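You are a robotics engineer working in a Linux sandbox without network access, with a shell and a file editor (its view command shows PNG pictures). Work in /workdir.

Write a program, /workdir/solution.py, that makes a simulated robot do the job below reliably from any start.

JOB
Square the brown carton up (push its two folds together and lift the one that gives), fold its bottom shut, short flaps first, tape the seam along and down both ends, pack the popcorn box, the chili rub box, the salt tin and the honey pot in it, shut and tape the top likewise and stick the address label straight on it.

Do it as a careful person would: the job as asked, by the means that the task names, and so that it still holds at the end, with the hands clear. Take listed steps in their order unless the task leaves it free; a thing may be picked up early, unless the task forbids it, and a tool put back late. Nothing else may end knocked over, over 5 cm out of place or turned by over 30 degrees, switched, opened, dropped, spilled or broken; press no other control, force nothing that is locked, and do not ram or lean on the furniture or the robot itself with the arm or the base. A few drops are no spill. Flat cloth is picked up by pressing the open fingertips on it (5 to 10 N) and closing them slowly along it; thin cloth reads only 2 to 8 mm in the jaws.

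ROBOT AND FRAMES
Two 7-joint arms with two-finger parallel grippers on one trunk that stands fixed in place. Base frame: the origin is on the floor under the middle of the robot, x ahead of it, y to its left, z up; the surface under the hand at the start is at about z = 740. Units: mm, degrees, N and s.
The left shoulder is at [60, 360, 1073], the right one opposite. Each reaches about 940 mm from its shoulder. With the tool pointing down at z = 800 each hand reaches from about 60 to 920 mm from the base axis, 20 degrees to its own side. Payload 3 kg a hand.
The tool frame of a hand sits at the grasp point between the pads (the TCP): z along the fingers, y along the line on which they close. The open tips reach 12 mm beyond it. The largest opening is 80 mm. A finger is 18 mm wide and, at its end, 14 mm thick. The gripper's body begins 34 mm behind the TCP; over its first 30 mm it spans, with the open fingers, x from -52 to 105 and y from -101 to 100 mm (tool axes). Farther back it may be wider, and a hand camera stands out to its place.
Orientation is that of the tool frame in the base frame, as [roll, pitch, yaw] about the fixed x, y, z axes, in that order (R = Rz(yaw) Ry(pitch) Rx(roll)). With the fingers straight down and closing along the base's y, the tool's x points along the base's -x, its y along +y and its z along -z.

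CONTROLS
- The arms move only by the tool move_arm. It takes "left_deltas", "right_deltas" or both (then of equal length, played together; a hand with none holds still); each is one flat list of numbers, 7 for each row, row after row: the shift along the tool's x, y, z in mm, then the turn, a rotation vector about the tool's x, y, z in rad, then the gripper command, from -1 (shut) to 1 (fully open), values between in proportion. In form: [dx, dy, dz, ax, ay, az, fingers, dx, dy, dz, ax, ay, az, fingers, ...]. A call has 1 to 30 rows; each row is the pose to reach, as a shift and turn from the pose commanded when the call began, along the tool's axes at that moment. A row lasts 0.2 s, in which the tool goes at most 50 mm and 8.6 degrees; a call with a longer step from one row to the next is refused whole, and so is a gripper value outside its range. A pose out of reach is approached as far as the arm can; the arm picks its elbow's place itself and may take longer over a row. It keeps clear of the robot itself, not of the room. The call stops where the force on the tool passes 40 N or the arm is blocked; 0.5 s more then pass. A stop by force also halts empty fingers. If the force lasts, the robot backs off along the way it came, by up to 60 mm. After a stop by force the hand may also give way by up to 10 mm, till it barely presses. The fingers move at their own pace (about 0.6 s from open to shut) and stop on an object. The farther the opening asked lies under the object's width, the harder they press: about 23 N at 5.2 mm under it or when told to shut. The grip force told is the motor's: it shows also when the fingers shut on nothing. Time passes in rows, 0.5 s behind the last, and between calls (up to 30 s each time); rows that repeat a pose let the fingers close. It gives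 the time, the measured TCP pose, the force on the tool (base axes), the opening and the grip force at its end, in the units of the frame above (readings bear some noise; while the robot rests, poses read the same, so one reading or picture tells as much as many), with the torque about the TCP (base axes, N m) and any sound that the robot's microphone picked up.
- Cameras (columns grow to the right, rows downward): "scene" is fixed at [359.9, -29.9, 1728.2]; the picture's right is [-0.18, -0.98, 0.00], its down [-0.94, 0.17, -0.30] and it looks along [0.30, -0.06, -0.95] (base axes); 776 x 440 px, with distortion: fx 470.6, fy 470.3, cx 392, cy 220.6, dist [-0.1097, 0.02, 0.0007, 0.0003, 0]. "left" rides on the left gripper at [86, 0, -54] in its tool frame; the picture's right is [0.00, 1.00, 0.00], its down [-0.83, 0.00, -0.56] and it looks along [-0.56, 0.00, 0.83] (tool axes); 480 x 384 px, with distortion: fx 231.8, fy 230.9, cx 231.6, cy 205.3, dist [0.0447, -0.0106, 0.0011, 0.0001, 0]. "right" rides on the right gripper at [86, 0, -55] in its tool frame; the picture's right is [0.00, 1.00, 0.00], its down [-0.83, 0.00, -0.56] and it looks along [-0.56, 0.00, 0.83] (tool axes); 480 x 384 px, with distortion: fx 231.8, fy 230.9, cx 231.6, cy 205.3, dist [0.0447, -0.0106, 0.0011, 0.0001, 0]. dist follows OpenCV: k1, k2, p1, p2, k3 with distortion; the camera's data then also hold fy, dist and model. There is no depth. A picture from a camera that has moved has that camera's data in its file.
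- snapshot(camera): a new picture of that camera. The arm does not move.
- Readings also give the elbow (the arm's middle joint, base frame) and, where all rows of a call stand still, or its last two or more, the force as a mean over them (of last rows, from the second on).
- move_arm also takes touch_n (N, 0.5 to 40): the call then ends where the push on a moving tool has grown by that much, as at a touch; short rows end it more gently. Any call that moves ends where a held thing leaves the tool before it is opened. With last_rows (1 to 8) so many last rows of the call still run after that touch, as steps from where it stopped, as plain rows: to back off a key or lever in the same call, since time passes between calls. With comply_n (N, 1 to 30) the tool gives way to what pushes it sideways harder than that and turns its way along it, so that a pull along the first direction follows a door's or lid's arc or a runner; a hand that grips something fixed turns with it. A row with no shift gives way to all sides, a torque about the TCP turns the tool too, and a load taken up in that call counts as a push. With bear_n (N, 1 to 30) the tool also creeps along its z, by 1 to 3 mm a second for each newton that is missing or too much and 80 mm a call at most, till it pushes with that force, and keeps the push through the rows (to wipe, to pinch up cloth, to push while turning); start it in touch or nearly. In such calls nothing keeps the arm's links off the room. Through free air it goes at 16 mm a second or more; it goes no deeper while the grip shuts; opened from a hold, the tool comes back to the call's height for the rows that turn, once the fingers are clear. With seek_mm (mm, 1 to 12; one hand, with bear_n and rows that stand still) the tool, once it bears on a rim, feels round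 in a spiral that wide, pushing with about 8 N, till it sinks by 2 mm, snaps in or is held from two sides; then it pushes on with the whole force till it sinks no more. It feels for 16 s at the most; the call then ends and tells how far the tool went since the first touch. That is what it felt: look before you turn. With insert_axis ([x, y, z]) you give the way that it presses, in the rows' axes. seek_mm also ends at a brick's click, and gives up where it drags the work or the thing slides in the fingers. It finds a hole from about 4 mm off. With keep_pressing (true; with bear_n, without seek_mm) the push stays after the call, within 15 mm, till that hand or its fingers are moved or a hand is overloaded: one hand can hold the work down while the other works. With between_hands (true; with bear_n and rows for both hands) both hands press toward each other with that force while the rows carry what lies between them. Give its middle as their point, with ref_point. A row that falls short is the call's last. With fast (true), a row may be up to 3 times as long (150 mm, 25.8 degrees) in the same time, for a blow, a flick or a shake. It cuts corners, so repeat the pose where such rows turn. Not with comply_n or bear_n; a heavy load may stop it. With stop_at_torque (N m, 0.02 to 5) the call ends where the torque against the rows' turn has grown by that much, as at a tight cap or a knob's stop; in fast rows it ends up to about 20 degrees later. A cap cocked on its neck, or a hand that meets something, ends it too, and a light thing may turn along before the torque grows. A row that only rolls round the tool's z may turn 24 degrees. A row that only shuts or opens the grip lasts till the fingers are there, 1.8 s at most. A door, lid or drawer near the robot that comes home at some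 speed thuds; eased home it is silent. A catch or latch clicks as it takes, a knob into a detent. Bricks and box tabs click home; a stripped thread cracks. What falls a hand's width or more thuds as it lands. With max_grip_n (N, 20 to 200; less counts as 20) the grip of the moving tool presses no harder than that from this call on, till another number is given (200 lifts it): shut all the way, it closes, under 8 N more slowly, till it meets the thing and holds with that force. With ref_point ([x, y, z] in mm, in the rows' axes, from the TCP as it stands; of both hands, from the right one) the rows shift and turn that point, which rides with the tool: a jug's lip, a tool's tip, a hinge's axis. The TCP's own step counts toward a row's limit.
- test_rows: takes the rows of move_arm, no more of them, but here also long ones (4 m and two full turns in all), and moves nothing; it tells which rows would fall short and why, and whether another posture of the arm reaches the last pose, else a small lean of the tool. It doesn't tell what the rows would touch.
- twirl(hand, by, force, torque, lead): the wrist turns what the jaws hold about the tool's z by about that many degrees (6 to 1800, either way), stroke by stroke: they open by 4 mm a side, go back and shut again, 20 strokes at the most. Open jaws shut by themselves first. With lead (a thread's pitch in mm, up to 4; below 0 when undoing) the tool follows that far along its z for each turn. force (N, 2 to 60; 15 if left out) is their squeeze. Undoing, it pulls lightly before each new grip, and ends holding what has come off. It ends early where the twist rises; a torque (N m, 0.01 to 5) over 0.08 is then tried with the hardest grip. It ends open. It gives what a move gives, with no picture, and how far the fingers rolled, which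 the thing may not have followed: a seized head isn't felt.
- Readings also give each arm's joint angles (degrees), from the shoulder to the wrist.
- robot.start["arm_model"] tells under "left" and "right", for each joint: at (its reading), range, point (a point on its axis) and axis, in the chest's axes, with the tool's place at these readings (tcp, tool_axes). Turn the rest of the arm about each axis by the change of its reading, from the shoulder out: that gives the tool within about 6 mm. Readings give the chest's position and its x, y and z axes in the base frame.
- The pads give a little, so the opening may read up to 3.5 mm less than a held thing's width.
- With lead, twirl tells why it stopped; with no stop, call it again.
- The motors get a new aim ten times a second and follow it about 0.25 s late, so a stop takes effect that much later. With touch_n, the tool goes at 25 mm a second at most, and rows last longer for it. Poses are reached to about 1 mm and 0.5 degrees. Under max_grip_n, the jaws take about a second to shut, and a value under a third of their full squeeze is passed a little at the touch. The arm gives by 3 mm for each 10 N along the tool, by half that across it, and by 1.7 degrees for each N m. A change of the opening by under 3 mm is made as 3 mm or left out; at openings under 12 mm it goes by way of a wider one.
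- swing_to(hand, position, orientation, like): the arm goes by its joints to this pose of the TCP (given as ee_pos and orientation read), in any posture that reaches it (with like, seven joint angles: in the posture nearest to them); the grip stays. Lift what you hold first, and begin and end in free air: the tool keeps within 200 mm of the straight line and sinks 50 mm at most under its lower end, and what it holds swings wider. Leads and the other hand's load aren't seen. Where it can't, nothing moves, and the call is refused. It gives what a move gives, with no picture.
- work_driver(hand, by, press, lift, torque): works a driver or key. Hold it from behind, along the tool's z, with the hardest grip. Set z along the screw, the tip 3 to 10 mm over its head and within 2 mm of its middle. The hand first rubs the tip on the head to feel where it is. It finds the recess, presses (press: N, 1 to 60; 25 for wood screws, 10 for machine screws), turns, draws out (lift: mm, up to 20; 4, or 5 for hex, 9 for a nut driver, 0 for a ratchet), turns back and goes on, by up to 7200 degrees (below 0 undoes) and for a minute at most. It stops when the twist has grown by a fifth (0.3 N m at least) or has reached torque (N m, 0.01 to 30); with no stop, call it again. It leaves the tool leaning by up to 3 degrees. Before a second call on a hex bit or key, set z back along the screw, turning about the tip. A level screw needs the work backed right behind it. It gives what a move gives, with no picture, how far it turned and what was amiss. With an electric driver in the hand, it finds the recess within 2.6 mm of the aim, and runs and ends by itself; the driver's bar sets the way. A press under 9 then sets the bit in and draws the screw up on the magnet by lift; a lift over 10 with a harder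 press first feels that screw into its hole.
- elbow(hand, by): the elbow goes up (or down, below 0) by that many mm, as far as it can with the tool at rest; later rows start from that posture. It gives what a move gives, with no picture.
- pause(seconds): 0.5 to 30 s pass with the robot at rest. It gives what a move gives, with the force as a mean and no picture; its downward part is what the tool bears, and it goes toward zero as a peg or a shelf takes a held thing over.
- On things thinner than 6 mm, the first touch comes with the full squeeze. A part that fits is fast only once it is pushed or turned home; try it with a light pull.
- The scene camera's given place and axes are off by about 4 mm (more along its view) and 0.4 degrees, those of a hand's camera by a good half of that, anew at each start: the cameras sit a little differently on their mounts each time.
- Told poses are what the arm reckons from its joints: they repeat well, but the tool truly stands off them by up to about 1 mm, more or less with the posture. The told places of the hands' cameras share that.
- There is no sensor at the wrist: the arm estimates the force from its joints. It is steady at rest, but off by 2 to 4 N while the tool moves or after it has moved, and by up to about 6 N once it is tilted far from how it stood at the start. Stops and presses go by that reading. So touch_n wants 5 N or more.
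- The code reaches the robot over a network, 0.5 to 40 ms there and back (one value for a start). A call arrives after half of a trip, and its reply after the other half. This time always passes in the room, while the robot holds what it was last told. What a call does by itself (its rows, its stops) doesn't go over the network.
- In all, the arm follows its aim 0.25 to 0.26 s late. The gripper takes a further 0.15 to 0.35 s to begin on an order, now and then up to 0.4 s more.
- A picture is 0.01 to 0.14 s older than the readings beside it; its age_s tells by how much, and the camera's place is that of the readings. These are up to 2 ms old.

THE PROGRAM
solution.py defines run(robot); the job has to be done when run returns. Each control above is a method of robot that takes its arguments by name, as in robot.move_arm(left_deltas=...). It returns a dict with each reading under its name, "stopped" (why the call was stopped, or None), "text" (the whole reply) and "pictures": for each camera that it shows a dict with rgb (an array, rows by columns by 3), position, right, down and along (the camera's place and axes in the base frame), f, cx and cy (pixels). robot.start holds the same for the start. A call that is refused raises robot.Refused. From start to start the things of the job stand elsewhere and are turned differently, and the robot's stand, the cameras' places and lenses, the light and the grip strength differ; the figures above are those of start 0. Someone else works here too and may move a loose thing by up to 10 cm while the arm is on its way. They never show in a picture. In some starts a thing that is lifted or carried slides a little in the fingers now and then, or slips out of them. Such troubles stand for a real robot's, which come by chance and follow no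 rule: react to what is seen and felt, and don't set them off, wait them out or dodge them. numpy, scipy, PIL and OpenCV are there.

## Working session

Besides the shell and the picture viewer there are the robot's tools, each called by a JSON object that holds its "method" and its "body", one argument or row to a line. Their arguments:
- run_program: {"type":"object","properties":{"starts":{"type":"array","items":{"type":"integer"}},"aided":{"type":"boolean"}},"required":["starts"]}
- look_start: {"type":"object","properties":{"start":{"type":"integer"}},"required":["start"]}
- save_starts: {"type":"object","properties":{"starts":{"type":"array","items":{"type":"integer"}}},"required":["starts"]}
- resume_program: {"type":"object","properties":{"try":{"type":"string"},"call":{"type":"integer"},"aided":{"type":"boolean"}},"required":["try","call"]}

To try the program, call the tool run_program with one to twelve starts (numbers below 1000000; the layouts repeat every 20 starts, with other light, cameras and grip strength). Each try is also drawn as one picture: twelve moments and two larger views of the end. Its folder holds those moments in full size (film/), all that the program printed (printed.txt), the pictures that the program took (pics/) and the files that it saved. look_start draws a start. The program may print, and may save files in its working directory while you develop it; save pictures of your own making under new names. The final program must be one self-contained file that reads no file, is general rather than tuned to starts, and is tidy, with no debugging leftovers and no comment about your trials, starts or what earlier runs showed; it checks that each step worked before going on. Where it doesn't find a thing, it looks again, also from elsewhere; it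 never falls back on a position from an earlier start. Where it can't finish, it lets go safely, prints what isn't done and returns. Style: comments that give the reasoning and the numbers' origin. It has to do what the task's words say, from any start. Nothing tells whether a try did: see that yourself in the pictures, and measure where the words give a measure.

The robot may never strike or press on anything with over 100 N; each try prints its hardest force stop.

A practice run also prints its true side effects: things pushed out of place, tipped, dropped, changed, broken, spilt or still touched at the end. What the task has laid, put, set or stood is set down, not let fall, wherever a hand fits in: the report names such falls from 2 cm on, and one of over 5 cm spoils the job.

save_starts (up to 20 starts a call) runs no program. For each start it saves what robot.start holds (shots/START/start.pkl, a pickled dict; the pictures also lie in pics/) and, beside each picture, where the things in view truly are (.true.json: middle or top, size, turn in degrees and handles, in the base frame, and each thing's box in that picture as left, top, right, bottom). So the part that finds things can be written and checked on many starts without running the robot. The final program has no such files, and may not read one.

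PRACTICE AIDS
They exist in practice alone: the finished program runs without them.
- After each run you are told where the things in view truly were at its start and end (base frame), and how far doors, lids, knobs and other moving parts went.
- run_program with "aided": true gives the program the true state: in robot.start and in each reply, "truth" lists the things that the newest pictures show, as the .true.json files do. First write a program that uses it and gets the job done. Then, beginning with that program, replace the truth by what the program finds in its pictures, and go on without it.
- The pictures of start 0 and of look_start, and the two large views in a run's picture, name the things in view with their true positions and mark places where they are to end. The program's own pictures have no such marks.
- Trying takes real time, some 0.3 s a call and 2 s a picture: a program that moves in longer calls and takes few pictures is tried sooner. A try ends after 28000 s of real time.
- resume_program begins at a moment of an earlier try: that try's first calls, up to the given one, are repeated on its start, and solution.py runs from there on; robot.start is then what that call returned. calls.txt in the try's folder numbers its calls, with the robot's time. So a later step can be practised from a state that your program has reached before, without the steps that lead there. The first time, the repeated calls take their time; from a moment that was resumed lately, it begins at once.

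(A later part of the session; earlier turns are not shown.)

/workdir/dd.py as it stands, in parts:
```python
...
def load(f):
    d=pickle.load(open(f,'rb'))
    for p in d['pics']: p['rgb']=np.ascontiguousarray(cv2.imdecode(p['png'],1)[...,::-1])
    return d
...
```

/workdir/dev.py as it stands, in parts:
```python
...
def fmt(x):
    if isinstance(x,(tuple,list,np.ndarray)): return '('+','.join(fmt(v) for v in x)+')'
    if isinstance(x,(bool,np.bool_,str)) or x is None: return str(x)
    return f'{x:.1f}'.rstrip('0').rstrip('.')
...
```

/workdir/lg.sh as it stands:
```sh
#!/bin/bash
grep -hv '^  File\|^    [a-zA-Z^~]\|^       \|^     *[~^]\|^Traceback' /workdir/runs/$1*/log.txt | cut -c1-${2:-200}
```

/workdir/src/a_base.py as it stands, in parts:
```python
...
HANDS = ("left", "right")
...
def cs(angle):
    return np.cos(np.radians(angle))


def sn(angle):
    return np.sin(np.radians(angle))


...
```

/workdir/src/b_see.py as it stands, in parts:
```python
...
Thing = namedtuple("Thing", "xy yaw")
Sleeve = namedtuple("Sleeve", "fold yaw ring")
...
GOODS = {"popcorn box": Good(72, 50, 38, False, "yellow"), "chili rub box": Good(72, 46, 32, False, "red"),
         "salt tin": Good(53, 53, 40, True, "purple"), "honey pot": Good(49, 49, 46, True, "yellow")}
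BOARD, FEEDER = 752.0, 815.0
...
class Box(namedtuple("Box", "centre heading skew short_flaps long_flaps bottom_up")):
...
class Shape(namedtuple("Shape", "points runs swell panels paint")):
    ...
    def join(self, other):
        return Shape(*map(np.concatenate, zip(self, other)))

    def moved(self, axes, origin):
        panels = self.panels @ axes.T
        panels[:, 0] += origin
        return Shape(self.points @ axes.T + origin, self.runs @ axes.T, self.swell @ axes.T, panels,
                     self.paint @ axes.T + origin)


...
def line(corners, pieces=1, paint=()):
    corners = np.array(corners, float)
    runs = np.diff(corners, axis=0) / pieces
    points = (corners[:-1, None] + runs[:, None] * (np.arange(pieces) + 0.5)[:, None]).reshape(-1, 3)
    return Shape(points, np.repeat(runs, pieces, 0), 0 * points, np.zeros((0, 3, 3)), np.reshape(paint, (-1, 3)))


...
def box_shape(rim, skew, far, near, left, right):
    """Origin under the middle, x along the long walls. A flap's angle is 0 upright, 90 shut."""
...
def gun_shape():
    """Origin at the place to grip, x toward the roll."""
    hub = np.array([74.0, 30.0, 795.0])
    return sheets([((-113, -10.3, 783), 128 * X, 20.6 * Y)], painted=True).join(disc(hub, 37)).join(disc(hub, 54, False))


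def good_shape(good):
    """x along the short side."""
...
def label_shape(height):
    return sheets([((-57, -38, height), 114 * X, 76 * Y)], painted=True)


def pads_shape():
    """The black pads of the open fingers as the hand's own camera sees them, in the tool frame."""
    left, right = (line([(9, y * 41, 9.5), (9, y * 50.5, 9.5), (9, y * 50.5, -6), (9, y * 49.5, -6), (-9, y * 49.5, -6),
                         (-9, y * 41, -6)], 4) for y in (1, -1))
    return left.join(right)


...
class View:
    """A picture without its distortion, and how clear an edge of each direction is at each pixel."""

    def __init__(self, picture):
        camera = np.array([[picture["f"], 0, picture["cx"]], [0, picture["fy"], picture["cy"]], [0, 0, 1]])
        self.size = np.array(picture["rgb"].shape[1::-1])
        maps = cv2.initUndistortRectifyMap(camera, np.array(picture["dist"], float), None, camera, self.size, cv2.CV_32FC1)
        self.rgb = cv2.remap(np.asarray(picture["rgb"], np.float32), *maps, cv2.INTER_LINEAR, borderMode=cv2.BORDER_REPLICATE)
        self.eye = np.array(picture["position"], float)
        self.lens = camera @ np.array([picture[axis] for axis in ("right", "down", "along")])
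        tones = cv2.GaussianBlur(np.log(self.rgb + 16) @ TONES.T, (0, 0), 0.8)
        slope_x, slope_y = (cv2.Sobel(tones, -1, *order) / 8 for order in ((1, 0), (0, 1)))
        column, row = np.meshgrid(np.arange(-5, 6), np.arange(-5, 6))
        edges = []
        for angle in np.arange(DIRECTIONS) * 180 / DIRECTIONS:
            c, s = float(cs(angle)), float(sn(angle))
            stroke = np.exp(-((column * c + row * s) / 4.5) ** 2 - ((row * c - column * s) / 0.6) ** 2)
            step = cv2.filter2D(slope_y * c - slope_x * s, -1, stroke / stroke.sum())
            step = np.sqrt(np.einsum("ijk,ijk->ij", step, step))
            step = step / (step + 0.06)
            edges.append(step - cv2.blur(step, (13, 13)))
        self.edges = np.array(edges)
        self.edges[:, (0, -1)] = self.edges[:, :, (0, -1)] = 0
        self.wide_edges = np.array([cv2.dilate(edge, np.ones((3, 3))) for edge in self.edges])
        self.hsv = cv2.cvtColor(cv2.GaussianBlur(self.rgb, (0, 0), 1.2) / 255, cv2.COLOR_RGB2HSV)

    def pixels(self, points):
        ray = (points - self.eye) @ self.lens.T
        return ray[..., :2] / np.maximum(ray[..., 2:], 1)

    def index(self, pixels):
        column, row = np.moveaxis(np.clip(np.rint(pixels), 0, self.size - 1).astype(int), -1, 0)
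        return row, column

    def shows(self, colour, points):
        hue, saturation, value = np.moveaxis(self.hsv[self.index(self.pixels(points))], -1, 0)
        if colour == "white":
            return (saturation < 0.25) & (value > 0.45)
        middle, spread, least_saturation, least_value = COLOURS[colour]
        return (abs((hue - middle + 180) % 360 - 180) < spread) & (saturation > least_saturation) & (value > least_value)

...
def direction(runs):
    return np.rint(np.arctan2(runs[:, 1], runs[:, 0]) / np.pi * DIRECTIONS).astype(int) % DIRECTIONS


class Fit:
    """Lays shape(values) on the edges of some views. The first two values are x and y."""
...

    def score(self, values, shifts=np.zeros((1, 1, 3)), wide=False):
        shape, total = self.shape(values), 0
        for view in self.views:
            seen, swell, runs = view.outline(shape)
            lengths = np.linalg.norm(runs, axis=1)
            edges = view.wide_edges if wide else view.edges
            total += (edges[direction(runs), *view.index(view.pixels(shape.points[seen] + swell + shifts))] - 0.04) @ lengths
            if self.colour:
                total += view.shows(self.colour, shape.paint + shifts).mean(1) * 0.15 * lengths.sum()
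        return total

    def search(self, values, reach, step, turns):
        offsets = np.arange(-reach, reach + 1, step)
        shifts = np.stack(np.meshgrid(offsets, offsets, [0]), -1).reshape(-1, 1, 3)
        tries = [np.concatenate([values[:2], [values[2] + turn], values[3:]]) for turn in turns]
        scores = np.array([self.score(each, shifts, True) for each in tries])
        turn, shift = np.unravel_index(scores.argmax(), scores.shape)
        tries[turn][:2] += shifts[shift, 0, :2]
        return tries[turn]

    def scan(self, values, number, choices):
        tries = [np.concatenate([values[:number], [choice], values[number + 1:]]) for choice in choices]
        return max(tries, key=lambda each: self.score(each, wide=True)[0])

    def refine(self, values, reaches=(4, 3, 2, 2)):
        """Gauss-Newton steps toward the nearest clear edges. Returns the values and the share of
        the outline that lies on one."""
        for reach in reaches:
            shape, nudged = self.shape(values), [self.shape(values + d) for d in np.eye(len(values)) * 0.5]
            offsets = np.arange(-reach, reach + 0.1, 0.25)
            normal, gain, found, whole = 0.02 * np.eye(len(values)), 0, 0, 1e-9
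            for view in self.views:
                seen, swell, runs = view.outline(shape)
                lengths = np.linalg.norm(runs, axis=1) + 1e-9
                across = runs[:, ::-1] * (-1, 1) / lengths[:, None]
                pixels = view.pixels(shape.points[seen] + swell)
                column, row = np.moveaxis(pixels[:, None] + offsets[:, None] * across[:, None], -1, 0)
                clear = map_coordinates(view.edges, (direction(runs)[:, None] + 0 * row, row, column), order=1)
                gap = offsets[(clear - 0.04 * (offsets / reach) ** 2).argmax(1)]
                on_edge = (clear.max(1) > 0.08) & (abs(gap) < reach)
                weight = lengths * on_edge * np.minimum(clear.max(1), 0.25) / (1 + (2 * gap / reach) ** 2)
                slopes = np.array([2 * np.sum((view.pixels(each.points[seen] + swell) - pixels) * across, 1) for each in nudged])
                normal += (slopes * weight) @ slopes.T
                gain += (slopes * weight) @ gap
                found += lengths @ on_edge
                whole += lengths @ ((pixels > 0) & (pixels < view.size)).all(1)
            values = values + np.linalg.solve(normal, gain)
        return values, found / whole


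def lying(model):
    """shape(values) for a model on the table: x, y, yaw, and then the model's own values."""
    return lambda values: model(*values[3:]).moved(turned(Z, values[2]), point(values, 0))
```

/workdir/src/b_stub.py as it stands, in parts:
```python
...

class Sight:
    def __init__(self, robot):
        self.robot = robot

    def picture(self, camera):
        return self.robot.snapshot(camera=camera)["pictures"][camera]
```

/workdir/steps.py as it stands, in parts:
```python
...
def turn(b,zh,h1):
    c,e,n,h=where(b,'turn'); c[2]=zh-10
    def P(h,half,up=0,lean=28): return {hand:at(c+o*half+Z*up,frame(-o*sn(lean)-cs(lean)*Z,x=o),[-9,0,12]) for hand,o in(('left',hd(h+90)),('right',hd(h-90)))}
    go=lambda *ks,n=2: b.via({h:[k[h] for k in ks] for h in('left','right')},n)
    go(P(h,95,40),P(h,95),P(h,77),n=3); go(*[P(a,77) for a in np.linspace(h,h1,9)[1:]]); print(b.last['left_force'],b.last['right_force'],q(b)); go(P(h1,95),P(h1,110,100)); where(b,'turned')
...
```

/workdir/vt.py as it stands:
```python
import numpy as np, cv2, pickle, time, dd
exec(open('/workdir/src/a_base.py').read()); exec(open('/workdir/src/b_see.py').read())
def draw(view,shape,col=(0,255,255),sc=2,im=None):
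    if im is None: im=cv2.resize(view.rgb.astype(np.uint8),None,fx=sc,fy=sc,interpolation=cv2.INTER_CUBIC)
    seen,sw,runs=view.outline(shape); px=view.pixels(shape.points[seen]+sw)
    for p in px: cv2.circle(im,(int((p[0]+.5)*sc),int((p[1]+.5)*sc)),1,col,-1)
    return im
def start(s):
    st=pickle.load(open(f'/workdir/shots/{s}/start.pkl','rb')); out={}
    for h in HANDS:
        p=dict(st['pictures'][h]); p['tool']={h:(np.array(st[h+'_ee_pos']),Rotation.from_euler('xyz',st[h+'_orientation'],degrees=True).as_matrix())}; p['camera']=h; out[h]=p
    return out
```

View /workdir/v/m1.png

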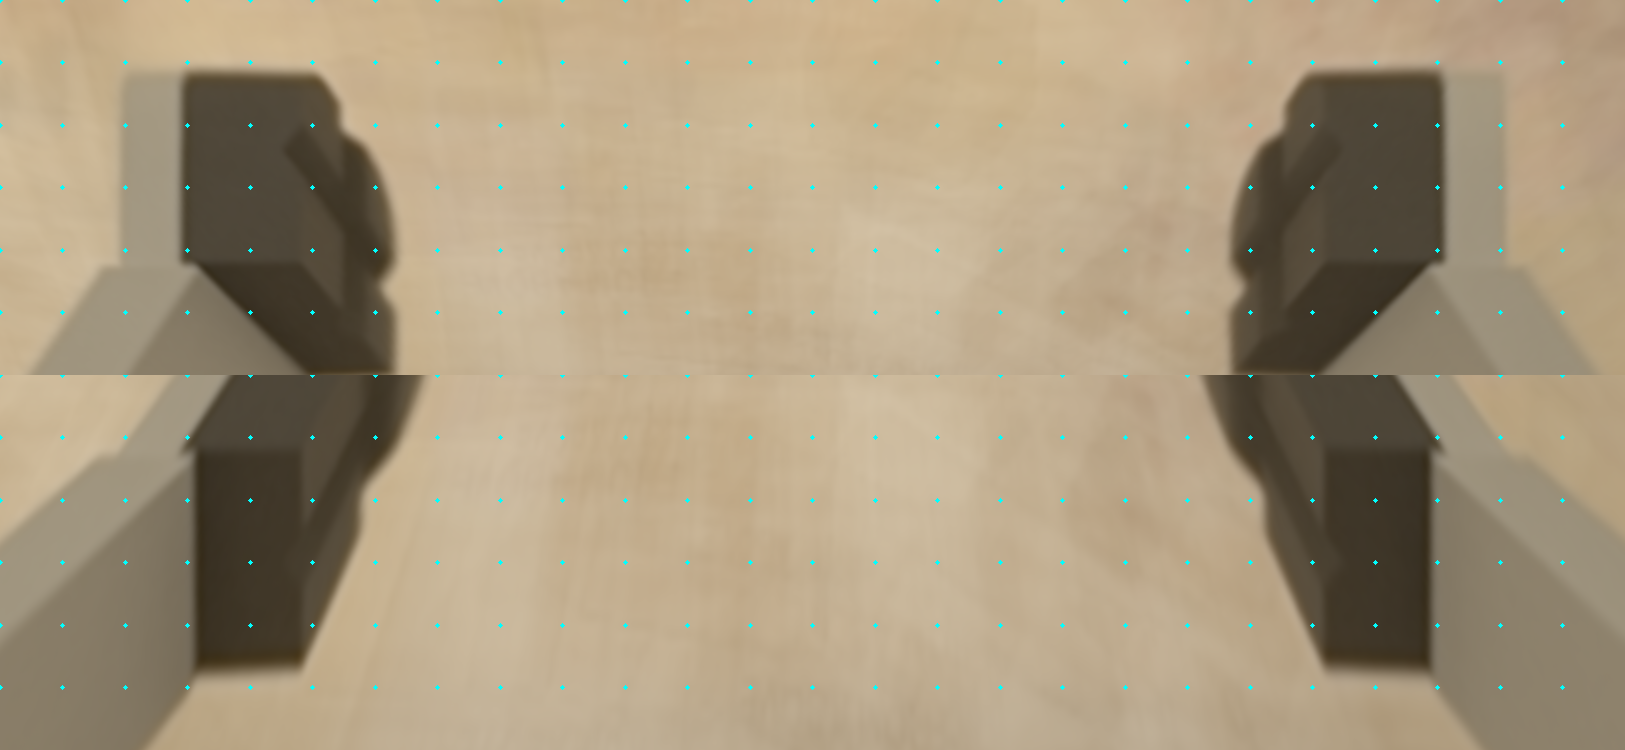

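```bash
cd /workdir && python - <<'E'
s=open('src/b_see.py').read()
s=s.replace('''    left, right = (line([(9, y * 41, 9.5), (9, y * 50.5, 9.5), (9, y * 50.5, -6), (9, y * 49.5, -6), (-9, y * 49.5, -6),
                         (-9, y * 41, -6)], 4) for y in (1, -1))
    return left.join(right)''','''    left, right = (line([(7.4, y * 40.5, 10.6), (7.4, y * 50.5, 10.6), (7.4, y * 50.5, -4.7)], 5).join(
        line([(7.4, y * 49.5, -4.7), (-10.2, y * 49.5, -4.7), (-10.2, y * 41, -4.7)], 5)) for y in (1, -1))
    return left.join(right)''')
s=s.replace('''    def __init__(self, picture):
        camera''','''    def __init__(self, picture, eye_error=0):
        camera''').replace('self.eye = np.array(picture["position"], float)','self.eye = np.array(picture["position"], float) - eye_error')
s+='''

class Sight:
    """Finds the things of the job in the pictures of the hand cameras."""

    def __init__(self, robot, arms):
        self.robot, self.arms = robot, arms
        self.mount_error = {hand: np.zeros(3) for hand in HANDS}

    def picture(self, hand):
        return self.robot.snapshot(camera=hand)["pictures"][hand]

    def view(self, hand):
        return View(self.picture(hand), self.arms.pose(hand)[1] @ self.mount_error[hand])

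    def calibrate(self, hand):
        tcp, axes = self.arms.pose(hand)
        fit = Fit([self.view(hand)], lambda shift: pads_shape().moved(axes, tcp + shift))
        shift, support = fit.refine(fit.search(np.zeros(3), 8, 1, range(-8, 9)))
        if support > 0.8:
            self.mount_error[hand] += axes.T @ shift
        return support > 0.8

    @staticmethod
    def carton(fit, guess, choices, turn):
        """The best of a search near the guess and one far round it; the angles are scanned in turn."""
        near = fit.search(guess, 16, 4, range(-9, 10, 3))
        far = fit.search(guess, 120, 6, range(-turn, turn + 1, 4))
        fits = []
        for values in [near] + [far] * bool(abs(far - near).max() > 8):
            for reach, step, turns in ((9, 3, range(-6, 7, 2)), (4, 2, (-1, 0, 1))):
                for number, each in enumerate(choices, 3):
                    values = fit.scan(values, number, each)
                values = fit.search(values, reach, step, turns)
            fits.append(fit.refine(values))
        return max(fits, key=lambda each: fit.score(each[0])[0])

    def sleeve(self, views, expected):
        guess = np.array([*expected.fold, expected.yaw, expected.ring], float)
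        values, self.support = self.carton(Fit(views, lying(sleeve_shape)), guess, [range(2, 120, 3)], 36)
        return Sleeve(values[:2], *values[2:])

    def box(self, views, expected):
        guess = np.array([*expected.centre, expected.heading, expected.skew, *expected.short_flaps, *expected.long_flaps], float)
        short, long = range(-20, 111, 5), range(-90, 91, 5)
        values, self.support = self.carton(Fit(views, lying(lambda *angles: box_shape(expected.rim, *angles))), guess,
                                           [range(-36, 37, 3), short, short, long, long], 20)
        return Box(values[:2], values[2], values[3], tuple(values[4:6]), tuple(values[6:]), expected.bottom_up)

    def thing(self, views, shape, colour, expected, reach, turn):
        fit = Fit(views, lying(lambda: shape), colour)
        values = fit.search(np.array([*expected.xy, expected.yaw], float), reach, 4, range(-turn, turn + 1, 5))
        values, self.support = fit.refine(fit.search(values, 4, 1, range(-min(turn, 4), min(turn, 4) + 1)))
        self.paint = np.mean([view.shows(colour, fit.shape(values).paint) for view in views])
        return Thing(values[:2], values[2])

    def gun(self, views, expected):
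        return self.thing(views, gun_shape(), "red", expected, 140, 30)

    def good(self, views, name, expected):
        good = GOODS[name]
        return self.thing(views, good_shape(good), good.colour, expected, 200, 0 if good.round else 35)

    def label(self, views, expected):
        return self.thing(views, label_shape(FEEDER), "white", expected, 140, 35)
'''
open('src/b_see.py','w').write(s)
E
cat > t_see.py <<'E'
from vt import *
import sys,glob,re
from dev import fmt
class FA:
    def pose(s,h): return s.p['tool'][h]
class FR:
    def __init__(s,a): s.a=a
    def snapshot(s,camera): return {'pictures':{camera:s.a.p}}
def sight(run):
    a=FA(); S=Sight(FR(a),a); cal=sorted(glob.glob(run+'/d*_cal.pkl'))
    P=[dd.load(f)['pics'][0] for f in cal] if cal else start(int(run.split('start')[1])).values()
    for p in P: a.p=p; S.calibrate(p['camera'])
    return S
def views(S,pics):
    V=[]
    for p in pics: S.arms.p=p; V.append(S.view(p['camera']))
    return V
def flat(t): return np.concatenate([np.ravel(x).astype(float) for x in t])
def one(S,d,jit=None):
    V=views(S,d['pics']); k=d['kind']; a=d['args']; j=np.zeros(3) if jit is None else jit
    if k=='sleeve': e=Sleeve(*a[0]); out=S.sleeve(V,e._replace(fold=e.fold+j[:2],yaw=e.yaw+j[2]))
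    elif k=='box': e=Box(*a[0]); out=S.box(V,e._replace(centre=e.centre+j[:2],heading=e.heading+j[2]))
    elif k=='gun': e=Thing(*a[0]); out=S.gun(V,Thing(e.xy+j[:2],e.yaw+j[2]))
    elif k=='good': e=Thing(*(a[1] or (np.array([755.,85]),0))); out=S.good(V,a[0],Thing(e.xy+j[:2],e.yaw+j[2]))
    elif k=='label': e=Thing(*(a[0] if a else (np.array([530.,50]),0))); out=S.label(V,Thing(e.xy+j[:2],e.yaw+j[2]))
    return out,V
if __name__=='__main__':
    rng=np.random.default_rng(0); J=float(sys.argv[1]); kinds=sys.argv[2].split(',')
    for r in sys.argv[3:]:
      for run in sorted(glob.glob(f'runs/{r}*')):
        S=sight(run); print(run,{h:e.round(1).tolist() for h,e in S.mount_error.items()})
        for f in sorted(glob.glob(run+'/d*.pkl')):
            d=dd.load(f)
            if d['kind'] not in kinds and not(kinds==['all'] and d['kind'] not in('mark','cal')): continue
            a=rng.uniform(0,360); t=time.time(); out,V=one(S,d,np.array([J*cs(a),J*sn(a),rng.uniform(-.15,.15)*J])); t=time.time()-t
            err=flat(out)-flat(d['true']) if d['true'] is not None else flat(out)
            print(' ',f[-15:-4].split('/')[-1],fmt(err[:8]),f'sup {S.support:.2f}',f'paint {S.paint:.2f}' if d['kind'] in('gun','good','label') else '',f'{t:.1f}s','' if d['true'] is not None else 'NOTRUTH')
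E
python t_see.py 0 all 056 057 058 059
```

```text
runs/056_start0 {'left': [-0.4, -0.2, -2.0], 'right': [1.0, -1.9, -0.8]}
  d000_sleeve (-1.3,0.2,0.1,0.1) sup 0.83  1.2s 
  d001_sleeve (-0.4,1.3,-0.3,2.5) sup 0.84  1.2s 
  d002_gun (1.6,0.5,-1.2) sup 0.98 paint 1.00 0.5s 
  d003_gun (-0.3,-0.4,-0.9) sup 0.95 paint 1.00 0.6s 
  d004_sleeve (-2.2,0.2,0.2,0) sup 0.84  1.1s 
runs/057_start0 {'left': [-0.4, -0.2, -2.0], 'right': [1.0, -1.9, -0.8]}
  d000_sleeve (-1.4,0.2,0.1,0.1) sup 0.83  1.1s 
  d001_sleeve (-0.4,1.3,-0.3,2.5) sup 0.84  1.1s 
  d002_gun (1.6,0.5,-1.2) sup 0.98 paint 1.00 0.5s 
  d003_gun (-0.3,-0.4,-0.9) sup 0.95 paint 1.00 0.6s 
  d004_sleeve (-1.8,0.5,0.3,-0.1) sup 0.83  1.2s 
  d005_sleeve (-3,1.1,0.5,-0.2) sup 0.85  1.2s 
  d006_sleeve (-3.3,1.8,0.6,1.1) sup 0.80  1.1s 
  d007_sleeve (-2,0.1,0.4,-0.8) sup 0.79  1.2s 
  d008_box (-1.3,0.4,-0.2,-0.3,-1.1,0.3,0.3,-0.2) sup 0.77  1.1s 
  d009_box (-1.8,1.7,0.1,-0.4,-2,-0.7,0.4,-0.3) sup 0.83  1.0s 
runs/057_start5 {'left': [1.2, -1.9, -0.5], 'right': [-1.7, 4.7, 1.6]}
  d000_sleeve (-0.6,-0.8,-0.1,-0.7) sup 0.79  1.3s 
  d001_sleeve (0.6,0.2,-0,0.7) sup 0.80  1.2s 
  d002_gun (-0.5,-1.5,-0.4) sup 0.99 paint 1.00 0.6s 
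  d003_gun (0.1,-1.3,-0.4) sup 0.94 paint 1.00 0.6s 
  d004_sleeve (-0.6,-0.9,-0.2,-0.6) sup 0.78  1.2s 
runs/058_start0 {'left': [-0.4, -0.2, -2.0], 'right': [1.0, -1.9, -0.8]}
  d000_box (-1.3,-0.8,-0.2,-0.1,0.4,0.8,3.9,-1.1) sup 0.76  1.4s 
  d001_box (-1.1,1.4,0.8,-0.5,-2.3,-1.4,0.6,-0.3) sup 0.88  1.0s 
  d002_box (-2,2.8,0.3,-0.3,-2.7,-3,-1.9,-3.4) sup 0.87  0.9s 
  d003_box (-1,0.6,0.2,-0.3,-0.8,-3.7,-2,-1.4) sup 0.95  1.1s 
  d004_gun (0.6,0.5,-1.6) sup 1.00 paint 1.00 0.6s 
  d005_gun (1.9,0.1,-1.3) sup 0.95 paint 1.00 0.6s 
runs/059_start5 {'left': [1.2, -1.9, -0.5], 'right': [-1.7, 4.7, 1.6]}
  d000_sleeve (0.4,-0.3,-0.4,-0.8) sup 0.76  1.4s 
  d001_sleeve (0.9,0.1,-0.2,0.6) sup 0.84  1.1s 
  d002_gun (-0.6,-1.5,-0.3) sup 0.99 paint 1.00 0.6s 
  d003_gun (0.4,-1.3,-0.3) sup 0.97 paint 1.00 0.5s 
  d004_sleeve (-0,-1.7,-0.5,-0.5) sup 0.79  1.2s 
  d005_sleeve (-2.6,1.3,0.7,-0.1) sup 0.73  1.2s 
  d006_sleeve (-2.1,0.7,0.5,-0.6) sup 0.77  1.2s 
  d007_sleeve (-10.7,12.8,0.8,-7.1) sup 0.64  1.2s 
  d008_box (0.3,-0.1,-0.1,-0.2,0.3,-0.7,-0.9,-0.4) sup 0.66  1.4s 
  d009_box (-0.8,0.2,0.3,-0.2,0.7,0.3,-0.2,-0.3) sup 0.77  1.0s 
  d010_box (-0.3,-0.8,-0.3,0.1,2.2,2.2,-1.1,-0.2) sup 0.85  0.9s 
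  d011_box (-0.5,-0.3,0.1,0.2,-76.1,-6.7,-0.6,-0.8) sup 0.81  0.8s 
  d012_gun (-0.1,-1.5,-0.8) sup 1.00 paint 1.00 0.6s 
  d013_gun (0.3,-1.3,-0.9) sup 0.99 paint 1.00 0.6s 
  d016_box (0.7,-1.3,0.6,0.3,7.6,6.5,-114.4,-117.3) sup 0.61  0.9s 
  d017_box (-0.8,-1,-0.2,0.1,0.2,1.9,-1.9,-0.1) sup 0.79  1.0s 
  d018_box (-0.7,-1.4,0.1,-0.2,-0.4,0.4,-0.5,-0.3) sup 0.73  1.0s 
  d019_box (-0.5,0.1,0.5,0.2,-0.5,-0.1,-0.6,0.5) sup 0.85  1.1s 
  d020_good (-1.3,2.7,-0.6) sup 0.97 paint 0.11 0.6s 
  d021_good (-0.8,1.7,-0.8) sup 1.00 paint 0.89 0.8s 
```

```bash
cd /workdir && python - <<'E'
s=open('src/b_see.py').read()
a=s.index('    def search(self, values, reach, step, turns):'); b=s.index('    def refine(')
s=s[:a]+'''    def search(self, values, number, choices, reach=0, step=1):
        """The best of the choices for one of the values, each tried on a grid of places."""
        offsets = np.arange(-reach, reach + 1, step)
        shifts = np.stack(np.meshgrid(offsets, offsets, [0]), -1).reshape(-1, 1, 3)
        tries = np.tile(values, (len(choices), 1))
        tries[:, number] = choices
        scores = np.array([self.score(each, shifts) for each in tries])
        best, shift = np.unravel_index(scores.argmax(), scores.shape)
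        tries[best, :2] += shifts[shift, 0, :2]
        return tries[best]

    def place(self, values, reach, step, turn, turn_step):
        return self.search(values, 2, values[2] + np.arange(-turn, turn + 1, turn_step), reach, step)

'''+s[b:]
s=s.replace('def score(self, values, shifts=np.zeros((1, 1, 3)), wide=False):','def score(self, values, shifts=np.zeros((1, 1, 3))):')
s=s.replace('''            edges = view.wide_edges if wide else view.edges
            total += (edges[direction(runs), *view.index(view.pixels(shape.points[seen] + swell + shifts))] - 0.04) @ lengths
''','''            row, column = view.index(view.pixels(shape.points[seen] + swell + shifts))
            total += (view.wide_edges[direction(runs), row, column] - 0.07) @ lengths
''')
s=s.replace('fit.search(np.zeros(3), 8, 1, range(-8, 9))','fit.place(np.zeros(3), 8, 1, 8, 1)')
a=s.index('    @staticmethod\n    def carton'); b=s.index('    def gun(self')
s=s[:a]+'''    @staticmethod
    def carton(fit, guess, turn, rings, flaps=()):
        """The better of a search near the guess and one far round it; the angles are tried in turn."""
        near, far = fit.place(guess, 16, 4, 9, 3), fit.place(guess, 120, 6, turn, 4)
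        fits = []
        for values in [near] + [far] * bool(abs(far - near).max() > 8):
            for reach, step in ((16, 4), (4, 2)):
                values = fit.place(fit.search(values, 3, rings, reach, step), reach, step, step * 2, step / 2)
                for number, angles in enumerate(flaps, 4):
                    values = fit.search(values, number, angles)
            fits.append(fit.refine(values))
        return max(fits, key=lambda each: fit.score(each[0])[0])

    def sleeve(self, views, expected):
        guess = np.array([*expected.fold, expected.yaw, expected.ring], float)
        values, self.support = self.carton(Fit(views, lying(sleeve_shape)), guess, 36, range(2, 120, 3))
        return Sleeve(values[:2], *values[2:])

    def box(self, views, expected):
        guess = np.array([*expected.centre, expected.heading, expected.skew, *expected.short_flaps, *expected.long_flaps], float)
        covered, taped = min(expected.long_flaps) > 30, min(expected.long_flaps) > 80
        short = [90] if covered else range(-20, 111, 5)
        long = range(30 if taped else -90, 91, 5)
        values, self.support = self.carton(Fit(views, lying(lambda *angles: box_shape(expected.rim, *angles))), guess,
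                                           20, range(-36, 37, 3), (short, short, long, long))
        return Box(values[:2], values[2], values[3], tuple(values[4:6]), tuple(values[6:]), expected.bottom_up)

    def thing(self, views, shape, colour, expected, reach, turn):
        fit = Fit(views, lying(lambda: shape), colour)
        values = fit.place(np.array([*expected.xy, expected.yaw], float), reach, 4, turn, 5)
        values, self.support = fit.refine(fit.place(values, 4, 1, min(turn, 4), 1))
        self.paint = np.mean([view.shows(colour, fit.shape(values).paint) for view in views])
        return Thing(values[:2], values[2])

'''+s[b:]
open('src/b_see.py','w').write(s)
E
python t_see.py 0 sleeve,box 057_start0 058 059; python t_see.py 100 all 057_start0 058 059
```

```text
runs/057_start0 {'left': [-0.4, -0.2, -2.0], 'right': [1.0, -1.9, -0.8]}
  d000_sleeve (-1.7,0.4,0.3,0) sup 0.84  1.3s 
  d001_sleeve (-0.4,1.6,-0.2,2.5) sup 0.84  1.3s 
  d004_sleeve (-1.7,1,0.3,-0.3) sup 0.83  1.3s 
  d005_sleeve (-3,1.1,0.5,-0.2) sup 0.85  1.3s 
  d006_sleeve (-3.3,1.8,0.6,1.1) sup 0.80  1.3s 
  d007_sleeve (-2,-0,0.4,0.5) sup 0.84  1.3s 
  d008_box (-1.3,0.8,-0.1,-0.5,-0.1,0.1,0.3,-0.3) sup 0.78  1.1s 
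  d009_box (-2,1.8,0.1,-0.3,-2,-0.7,0.6,-0.5) sup 0.82  1.1s 
runs/058_start0 {'left': [-0.4, -0.2, -2.0], 'right': [1.0, -1.9, -0.8]}
  d000_box (-0.8,-1.3,0.1,-0.5,0.2,0.8,0.4,-0.7) sup 0.77  1.5s 
  d001_box (-1.1,1.4,0.8,-0.5,-2.3,-1.4,0.6,-0.3) sup 0.88  1.1s 
  d002_box (-1.7,2.2,0.1,-0.5,-1.3,-2,-2.4,-2.6) sup 0.86  0.9s 
  d003_box (-1,0.6,0.2,-0.2,0,-5.1,-2,-1.3) sup 0.94  1.1s 
runs/059_start5 {'left': [1.2, -1.9, -0.5], 'right': [-1.7, 4.7, 1.6]}
  d000_sleeve (-1.2,-1.3,-0.2,-0.6) sup 0.77  1.6s 
  d001_sleeve (0.9,0.1,-0.2,0.6) sup 0.84  1.3s 
  d004_sleeve (-0,-1.7,-0.5,-0.5) sup 0.79  1.3s 
  d005_sleeve (-2.6,1.2,0.8,0.1) sup 0.77  1.3s 
  d006_sleeve (-1.9,0.6,0.5,-0.6) sup 0.74  1.3s 
  d007_sleeve (-2.5,-0.5,0.8,0.8) sup 0.79  1.3s 
  d008_box (-0.1,-0.8,-0.6,-0,0,0.3,-0.8,-1.3) sup 0.68  1.6s 
  d009_box (-0.8,0.2,0.3,-0.2,0.7,0.3,-0.2,-0.3) sup 0.77  1.1s 
  d010_box (-0.3,-0.8,-0.3,0.1,2.2,2.2,-1.1,-0.2) sup 0.85  0.9s 
  d011_box (-0.5,-0.4,0.2,0.2,-4.6,1.6,-0.5,-0.8) sup 0.85  0.7s 
  d016_box (0.8,-1,0.4,0.1,0,-6.5,-11.7,-13.3) sup 0.69  0.8s 
  d017_box (-0.8,-1,-0.2,0.1,0.2,1.9,-1.9,-0.1) sup 0.79  1.1s 
  d018_box (-0.7,-1.4,0.1,-0.2,-0.4,0.4,-0.5,-0.3) sup 0.73  1.1s 
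  d019_box (-0.6,0.1,0.4,0.2,-0.6,-0,-0.6,0.4) sup 0.85  1.1s 
runs/057_start0 {'left': [-0.4, -0.2, -2.0], 'right': [1.0, -1.9, -0.8]}
  d000_sleeve (-1.7,0.1,0.2,0.2) sup 0.86  1.5s 
  d001_sleeve (-1,0.1,0.1,0.7) sup 0.81  1.5s 
  d002_gun (1.5,0.5,-1.2) sup 0.98 paint 1.00 0.5s 
  d003_gun (-0.3,-0.4,-0.9) sup 0.95 paint 1.00 0.5s 
  d004_sleeve (-1.7,0.5,0.2,-0.1) sup 0.84  1.6s 
  d005_sleeve (-2.9,1.2,0.6,-0.1) sup 0.85  1.6s 
  d006_sleeve (-3,1.8,0.5,1.2) sup 0.81  1.6s 
  d007_sleeve (-1.6,0.2,0.2,0.5) sup 0.82  1.4s 
  d008_box (-1.6,1.1,-0,-0.6,-0.2,-0,0.7,-0.5) sup 0.77  1.6s 
  d009_box (-2.1,1.9,0.2,-0.4,-2.1,-0.7,0.7,-0.6) sup 0.82  1.5s 
runs/058_start0 {'left': [-0.4, -0.2, -2.0], 'right': [1.0, -1.9, -0.8]}
  d000_box (-1.2,-0.8,0.1,-0.3,0.3,0.6,0.8,-1) sup 0.77  1.4s 
  d001_box (-1.1,1.4,0.7,-0.5,-2.2,-1.4,0.5,-0.2) sup 0.87  1.5s 
  d002_box (-1.9,2.6,0.1,-0.7,-2.1,-2.1,-2,-2.9) sup 0.85  1.1s 
  d003_box (-1,0.6,0.2,-0.3,-0.2,-2.2,-2,-1.3) sup 0.96  1.0s 
  d004_gun (0.6,0.5,-1.6) sup 1.00 paint 1.00 0.6s 
  d005_gun (1.8,0,-1.3) sup 0.96 paint 1.00 0.6s 
runs/059_start5 {'left': [1.2, -1.9, -0.5], 'right': [-1.7, 4.7, 1.6]}
  d000_sleeve (-0.9,-1.2,-0.2,-0.7) sup 0.76  1.5s 
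  d001_sleeve (0.9,0.1,-0.1,0.7) sup 0.84  1.5s 
  d002_gun (-0.6,-1.5,-0.3) sup 0.99 paint 1.00 0.5s 
  d003_gun (0.4,-1.3,-0.3) sup 0.97 paint 1.00 0.6s 
  d004_sleeve (-0.4,-1.8,-0.3,-0.5) sup 0.80  1.6s 
  d005_sleeve (-2.6,1.2,0.8,0.1) sup 0.76  1.5s 
  d006_sleeve (-2.1,1.4,0.4,-0.1) sup 0.74  1.5s 
  d007_sleeve (-2.4,-0.5,0.7,1) sup 0.78  1.6s 
  d008_box (-0.1,-0.8,-0.6,-0,0.1,0.2,-0.8,-1.4) sup 0.68  1.5s 
  d009_box (-1,0.2,0.4,-0.2,0.7,0.2,-0.1,-0.4) sup 0.77  1.4s 
  d010_box (-0.3,-0.8,-0.3,0.1,2.2,2.1,-1.1,-0.2) sup 0.85  1.3s 
  d011_box (-0.5,-0.4,0.2,0.3,-4.7,-5.4,-0.4,-0.8) sup 0.84  1.0s 
  d012_gun (-0.2,-1.5,-0.8) sup 1.00 paint 1.00 0.6s 
  d013_gun (0.3,-1.3,-0.9) sup 0.98 paint 1.00 0.5s 
  d016_box (0.6,-0.5,0.5,0,1,0,-8.9,-21.4) sup 0.80  1.0s 
  d017_box (-0.8,-1,-0.1,0.1,0.2,2,-2.2,-0.1) sup 0.79  1.5s 
  d018_box (-0.8,-1.3,0.1,-0,-0.5,0.4,-0.5,-0.4) sup 0.72  1.5s 
  d019_box (-0.5,0.1,0.4,0.2,-0.5,-0,-0.6,0.6) sup 0.85  1.6s 
  d020_good (-1.3,2.7,-0.6) sup 0.97 paint 0.11 0.9s 
  d021_good (-0.8,1.7,-0.8) sup 1.00 paint 0.89 0.9s 
```

```bash
cd /workdir && ./lg.sh 059 170 | grep -v '^      q' | cut -c1-170 | tail -62; cat devtail.py; cat t_all.py; tail -3 runs/059*/calls.txt | cut -c1-200
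```

```text
[6] d0 sleeve  ((745,-87.9),-126.1,2) 
[10] d1 sleeve  ((745,-87.9),-126.1,2) 
[12] d2 gun  ((616,-575),0) 
[14] d3 gun  ((616,-575),0) 
[24] d4 sleeve  ((744.7,-88),-126,2) 
   feel drag_sleeve -4 (3.5,6.2,8.6)
[34] d5 sleeve  ((554,-199.7),-60,2) 
   feel pop_sleeve 12 (6.5,12.8,18.5,22.3,27.4)
[47] d6 sleeve  ((553,-198.7),-60,14.7) 
[60] d7 sleeve  ((556,-202.7),-60,88.5) 
[72] d8 box  ((580.9,-207.5),63,-19.8,(0,-0.3),(0.1,0),True) 
[80] d9 box  ((581,-206.6),62,0.4,(86.7,89.6),(0.1,0),True) 
[89] d10 box  ((606.3,-214.6),10,0,(86.6,89.5),(0.1,-0.1),True) 
[97] d11 box  ((605.8,-214.7),10,-0.4,(87.4,89.6),(52.7,52.7),True) 
[100] d12 gun  ((585,-713),0) 
[102] d13 gun  ((585,-713),0) 
   feel tape_seam -15 (12.7,14.6,16,19.1,22.4)
   [115] free L (0,0,21.8) R (-1.8,-0.4,-3.9) w 78.5 22.0
      in hand red tape gun (-39.8,17,-0.5) -172.0 90
   [118] far L (0,0,21.4) R (5,2.2,-4.2) w 78.5 22.0
   [119] tape_seam:501 STOP None ['heard: rip, rip, rip']
   [119] top L (0.3,-0.4,21.2) R (-1.1,0.1,4.7) w 78.5 22.0
   [120] tape_seam:504 STOP None ['heard: rip, rip, rip']
   [120] mid L (0.4,0.2,21.3) R (1.1,0.2,6.4) w 78.5 22.0
   feel tape_seam None (4.7,8.2,11.4,14.5,17.5)
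   [128] side L (-2.7,-0.5,17.6) R (0.4,0.1,6.5) w 79.6 22.0
   [129] tape_seam:510 STOP None ['heard: rip, rip']
   [129] round L (-3.1,-0.7,17.9) R (-0.8,0.5,-3.9) w 79.6 22.0
   [130] tape_seam:515 STOP None ['heard: rip']
   [130] (118, -10, 62) L (-2.9,-0.6,17.9) R (-8.4,-1.5,-4.3) w 79.6 22.3
   [131] tape_seam:515 STOP None ['heard: rip']
   [131] (118, -58, 62) L (-2.5,-0.8,17.7) R (-5.3,-0.7,-1.9) w 79.6 22.7
   [132] (119, -58, 50) L (-2.7,-0.7,17.6) R (-4.1,-0.7,-6.6) w 79.6 22.7
   [133] tape_seam:515 STOP None ['heard: snap']
   [133] (120, -58, 42) L (-2.7,-0.5,17.8) R (-3.7,-1.2,-5.1) w 79.6 22.7
   [134] (121, -58, 36) L (-1.5,-1,16.9) R (-13.3,-2,0.5) w 79.6 22.7
   [135] (123, -58, 30) L (0,-0.6,16.5) R (-14.1,-2.8,5.5) w 79.6 23.0
   [136] (123, -63, 30) L (-0.1,-0.5,16.6) R (-16.1,-2.2,10.2) w 79.6 23.8
   [137] (140, -63, 30) L (-1.2,-0.7,17.1) R (-0.2,-0.6,-5) w 79.6 23.8
   [138] (180, -40, 30) L (-1.2,-0.4,17.5) R (0,-0.4,-5.4) w 79.6 23.8
   [141] cut L (-1.6,0.1,-1.1) R (0.2,0.7,-4.2) w 79.9 22.0
      in hand red tape gun (-40.7,17.6,-1.1) 0.0 0
[151] d16 box  ((606.7,-213.7),10,-0.5,(90,90),(90.3,90.1),True) 
   feel flip_box 71 (3.7,6.9,10.7,15.2)
[171] d17 box  ((619.7,-339.7),0,0.5,(-0,0),(-0.2,0.9),False) 
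[181] d18 box  ((600.2,-239.5),55,0.5,(-0,0),(-0.2,-0),False) 
[189] d19 box  ((599.2,-238.5),55,0.5,(-0,0),(-72.6,-72.1),False) 
[192] d20 good popcorn box ((701,49),-14) 
[194] d21 good popcorn box ((701,49),-14) 
   [198] popcorn box L (-0.5,-0.2,-2.8) R (-0.3,-1.1,0.1) w 71.6 79.9
      in hand popcorn box (4.8,0,16.6) -125.0 8
   [202] pack:552 STOP stopped in row 8 (left hand): the force on the tool changed by as much as was asked; the commanded pose now lies on the row's line, as far along as
EXC Trouble("the move was stopped: stopped in row 8 (left hand): the force on the tool changed by as much as was asked; the commanded pose now lies on the row's line, as 
real 925 cpu 3


# ======================================================================== development only
import sys, pickle, traceback
sys.path.insert(0, '/workdir')
import dev
dev.patch(globals())
_run = run_dev


def run(robot):
    _run(robot)
from fake import *
import json,glob,dev
def layout(i):
    T={}
    for f in glob.glob(f'/workdir/shots/{i}/pics/*.true.json'):
        for t in json.load(open(f))['things']: T[t['name']]=t
    A,y,_=dev.t_sleeve(T); k=dict(start=i,fold=A,yaw=y)
    if 'address label' in T: l=dev.t_thing(T,'address label'); k['label']=(*l[0],l[1])
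    g=[T[n] for n in('popcorn box','chili rub box') if n in T]
    if g:
        yw=g[0]['yaw']+90; o=(48,53) if g[0]['name'][0]=='p' else (48,-53); k['board']=(*(np.array(g[0]['centre'])+o[0]*dev.hd(yw)+o[1]*dev.hd(yw+90))[:2],yw)
    return k
if __name__=='__main__':
    W={}
    for i in range(20):
        k=layout(i); o,_=dry(load(),range(15),verbose=0,**k)
        for n,(nm,R) in enumerate(o):
            for f,v in R.items():
                w=W.setdefault((n,f),[(999,),(999,),(999,)])
                for j in range(3): w[j]=min(w[j],(round(v[2*j]),str(v[2*j+1]),i))
    for k,w in W.items():
        if w[0][0]<30 or w[1][0]<20 or w[2][0]<20: print(k,w)
200 377.6 s snapshot
201 380.9 s move_arm
202 383.1 s move_arm
```

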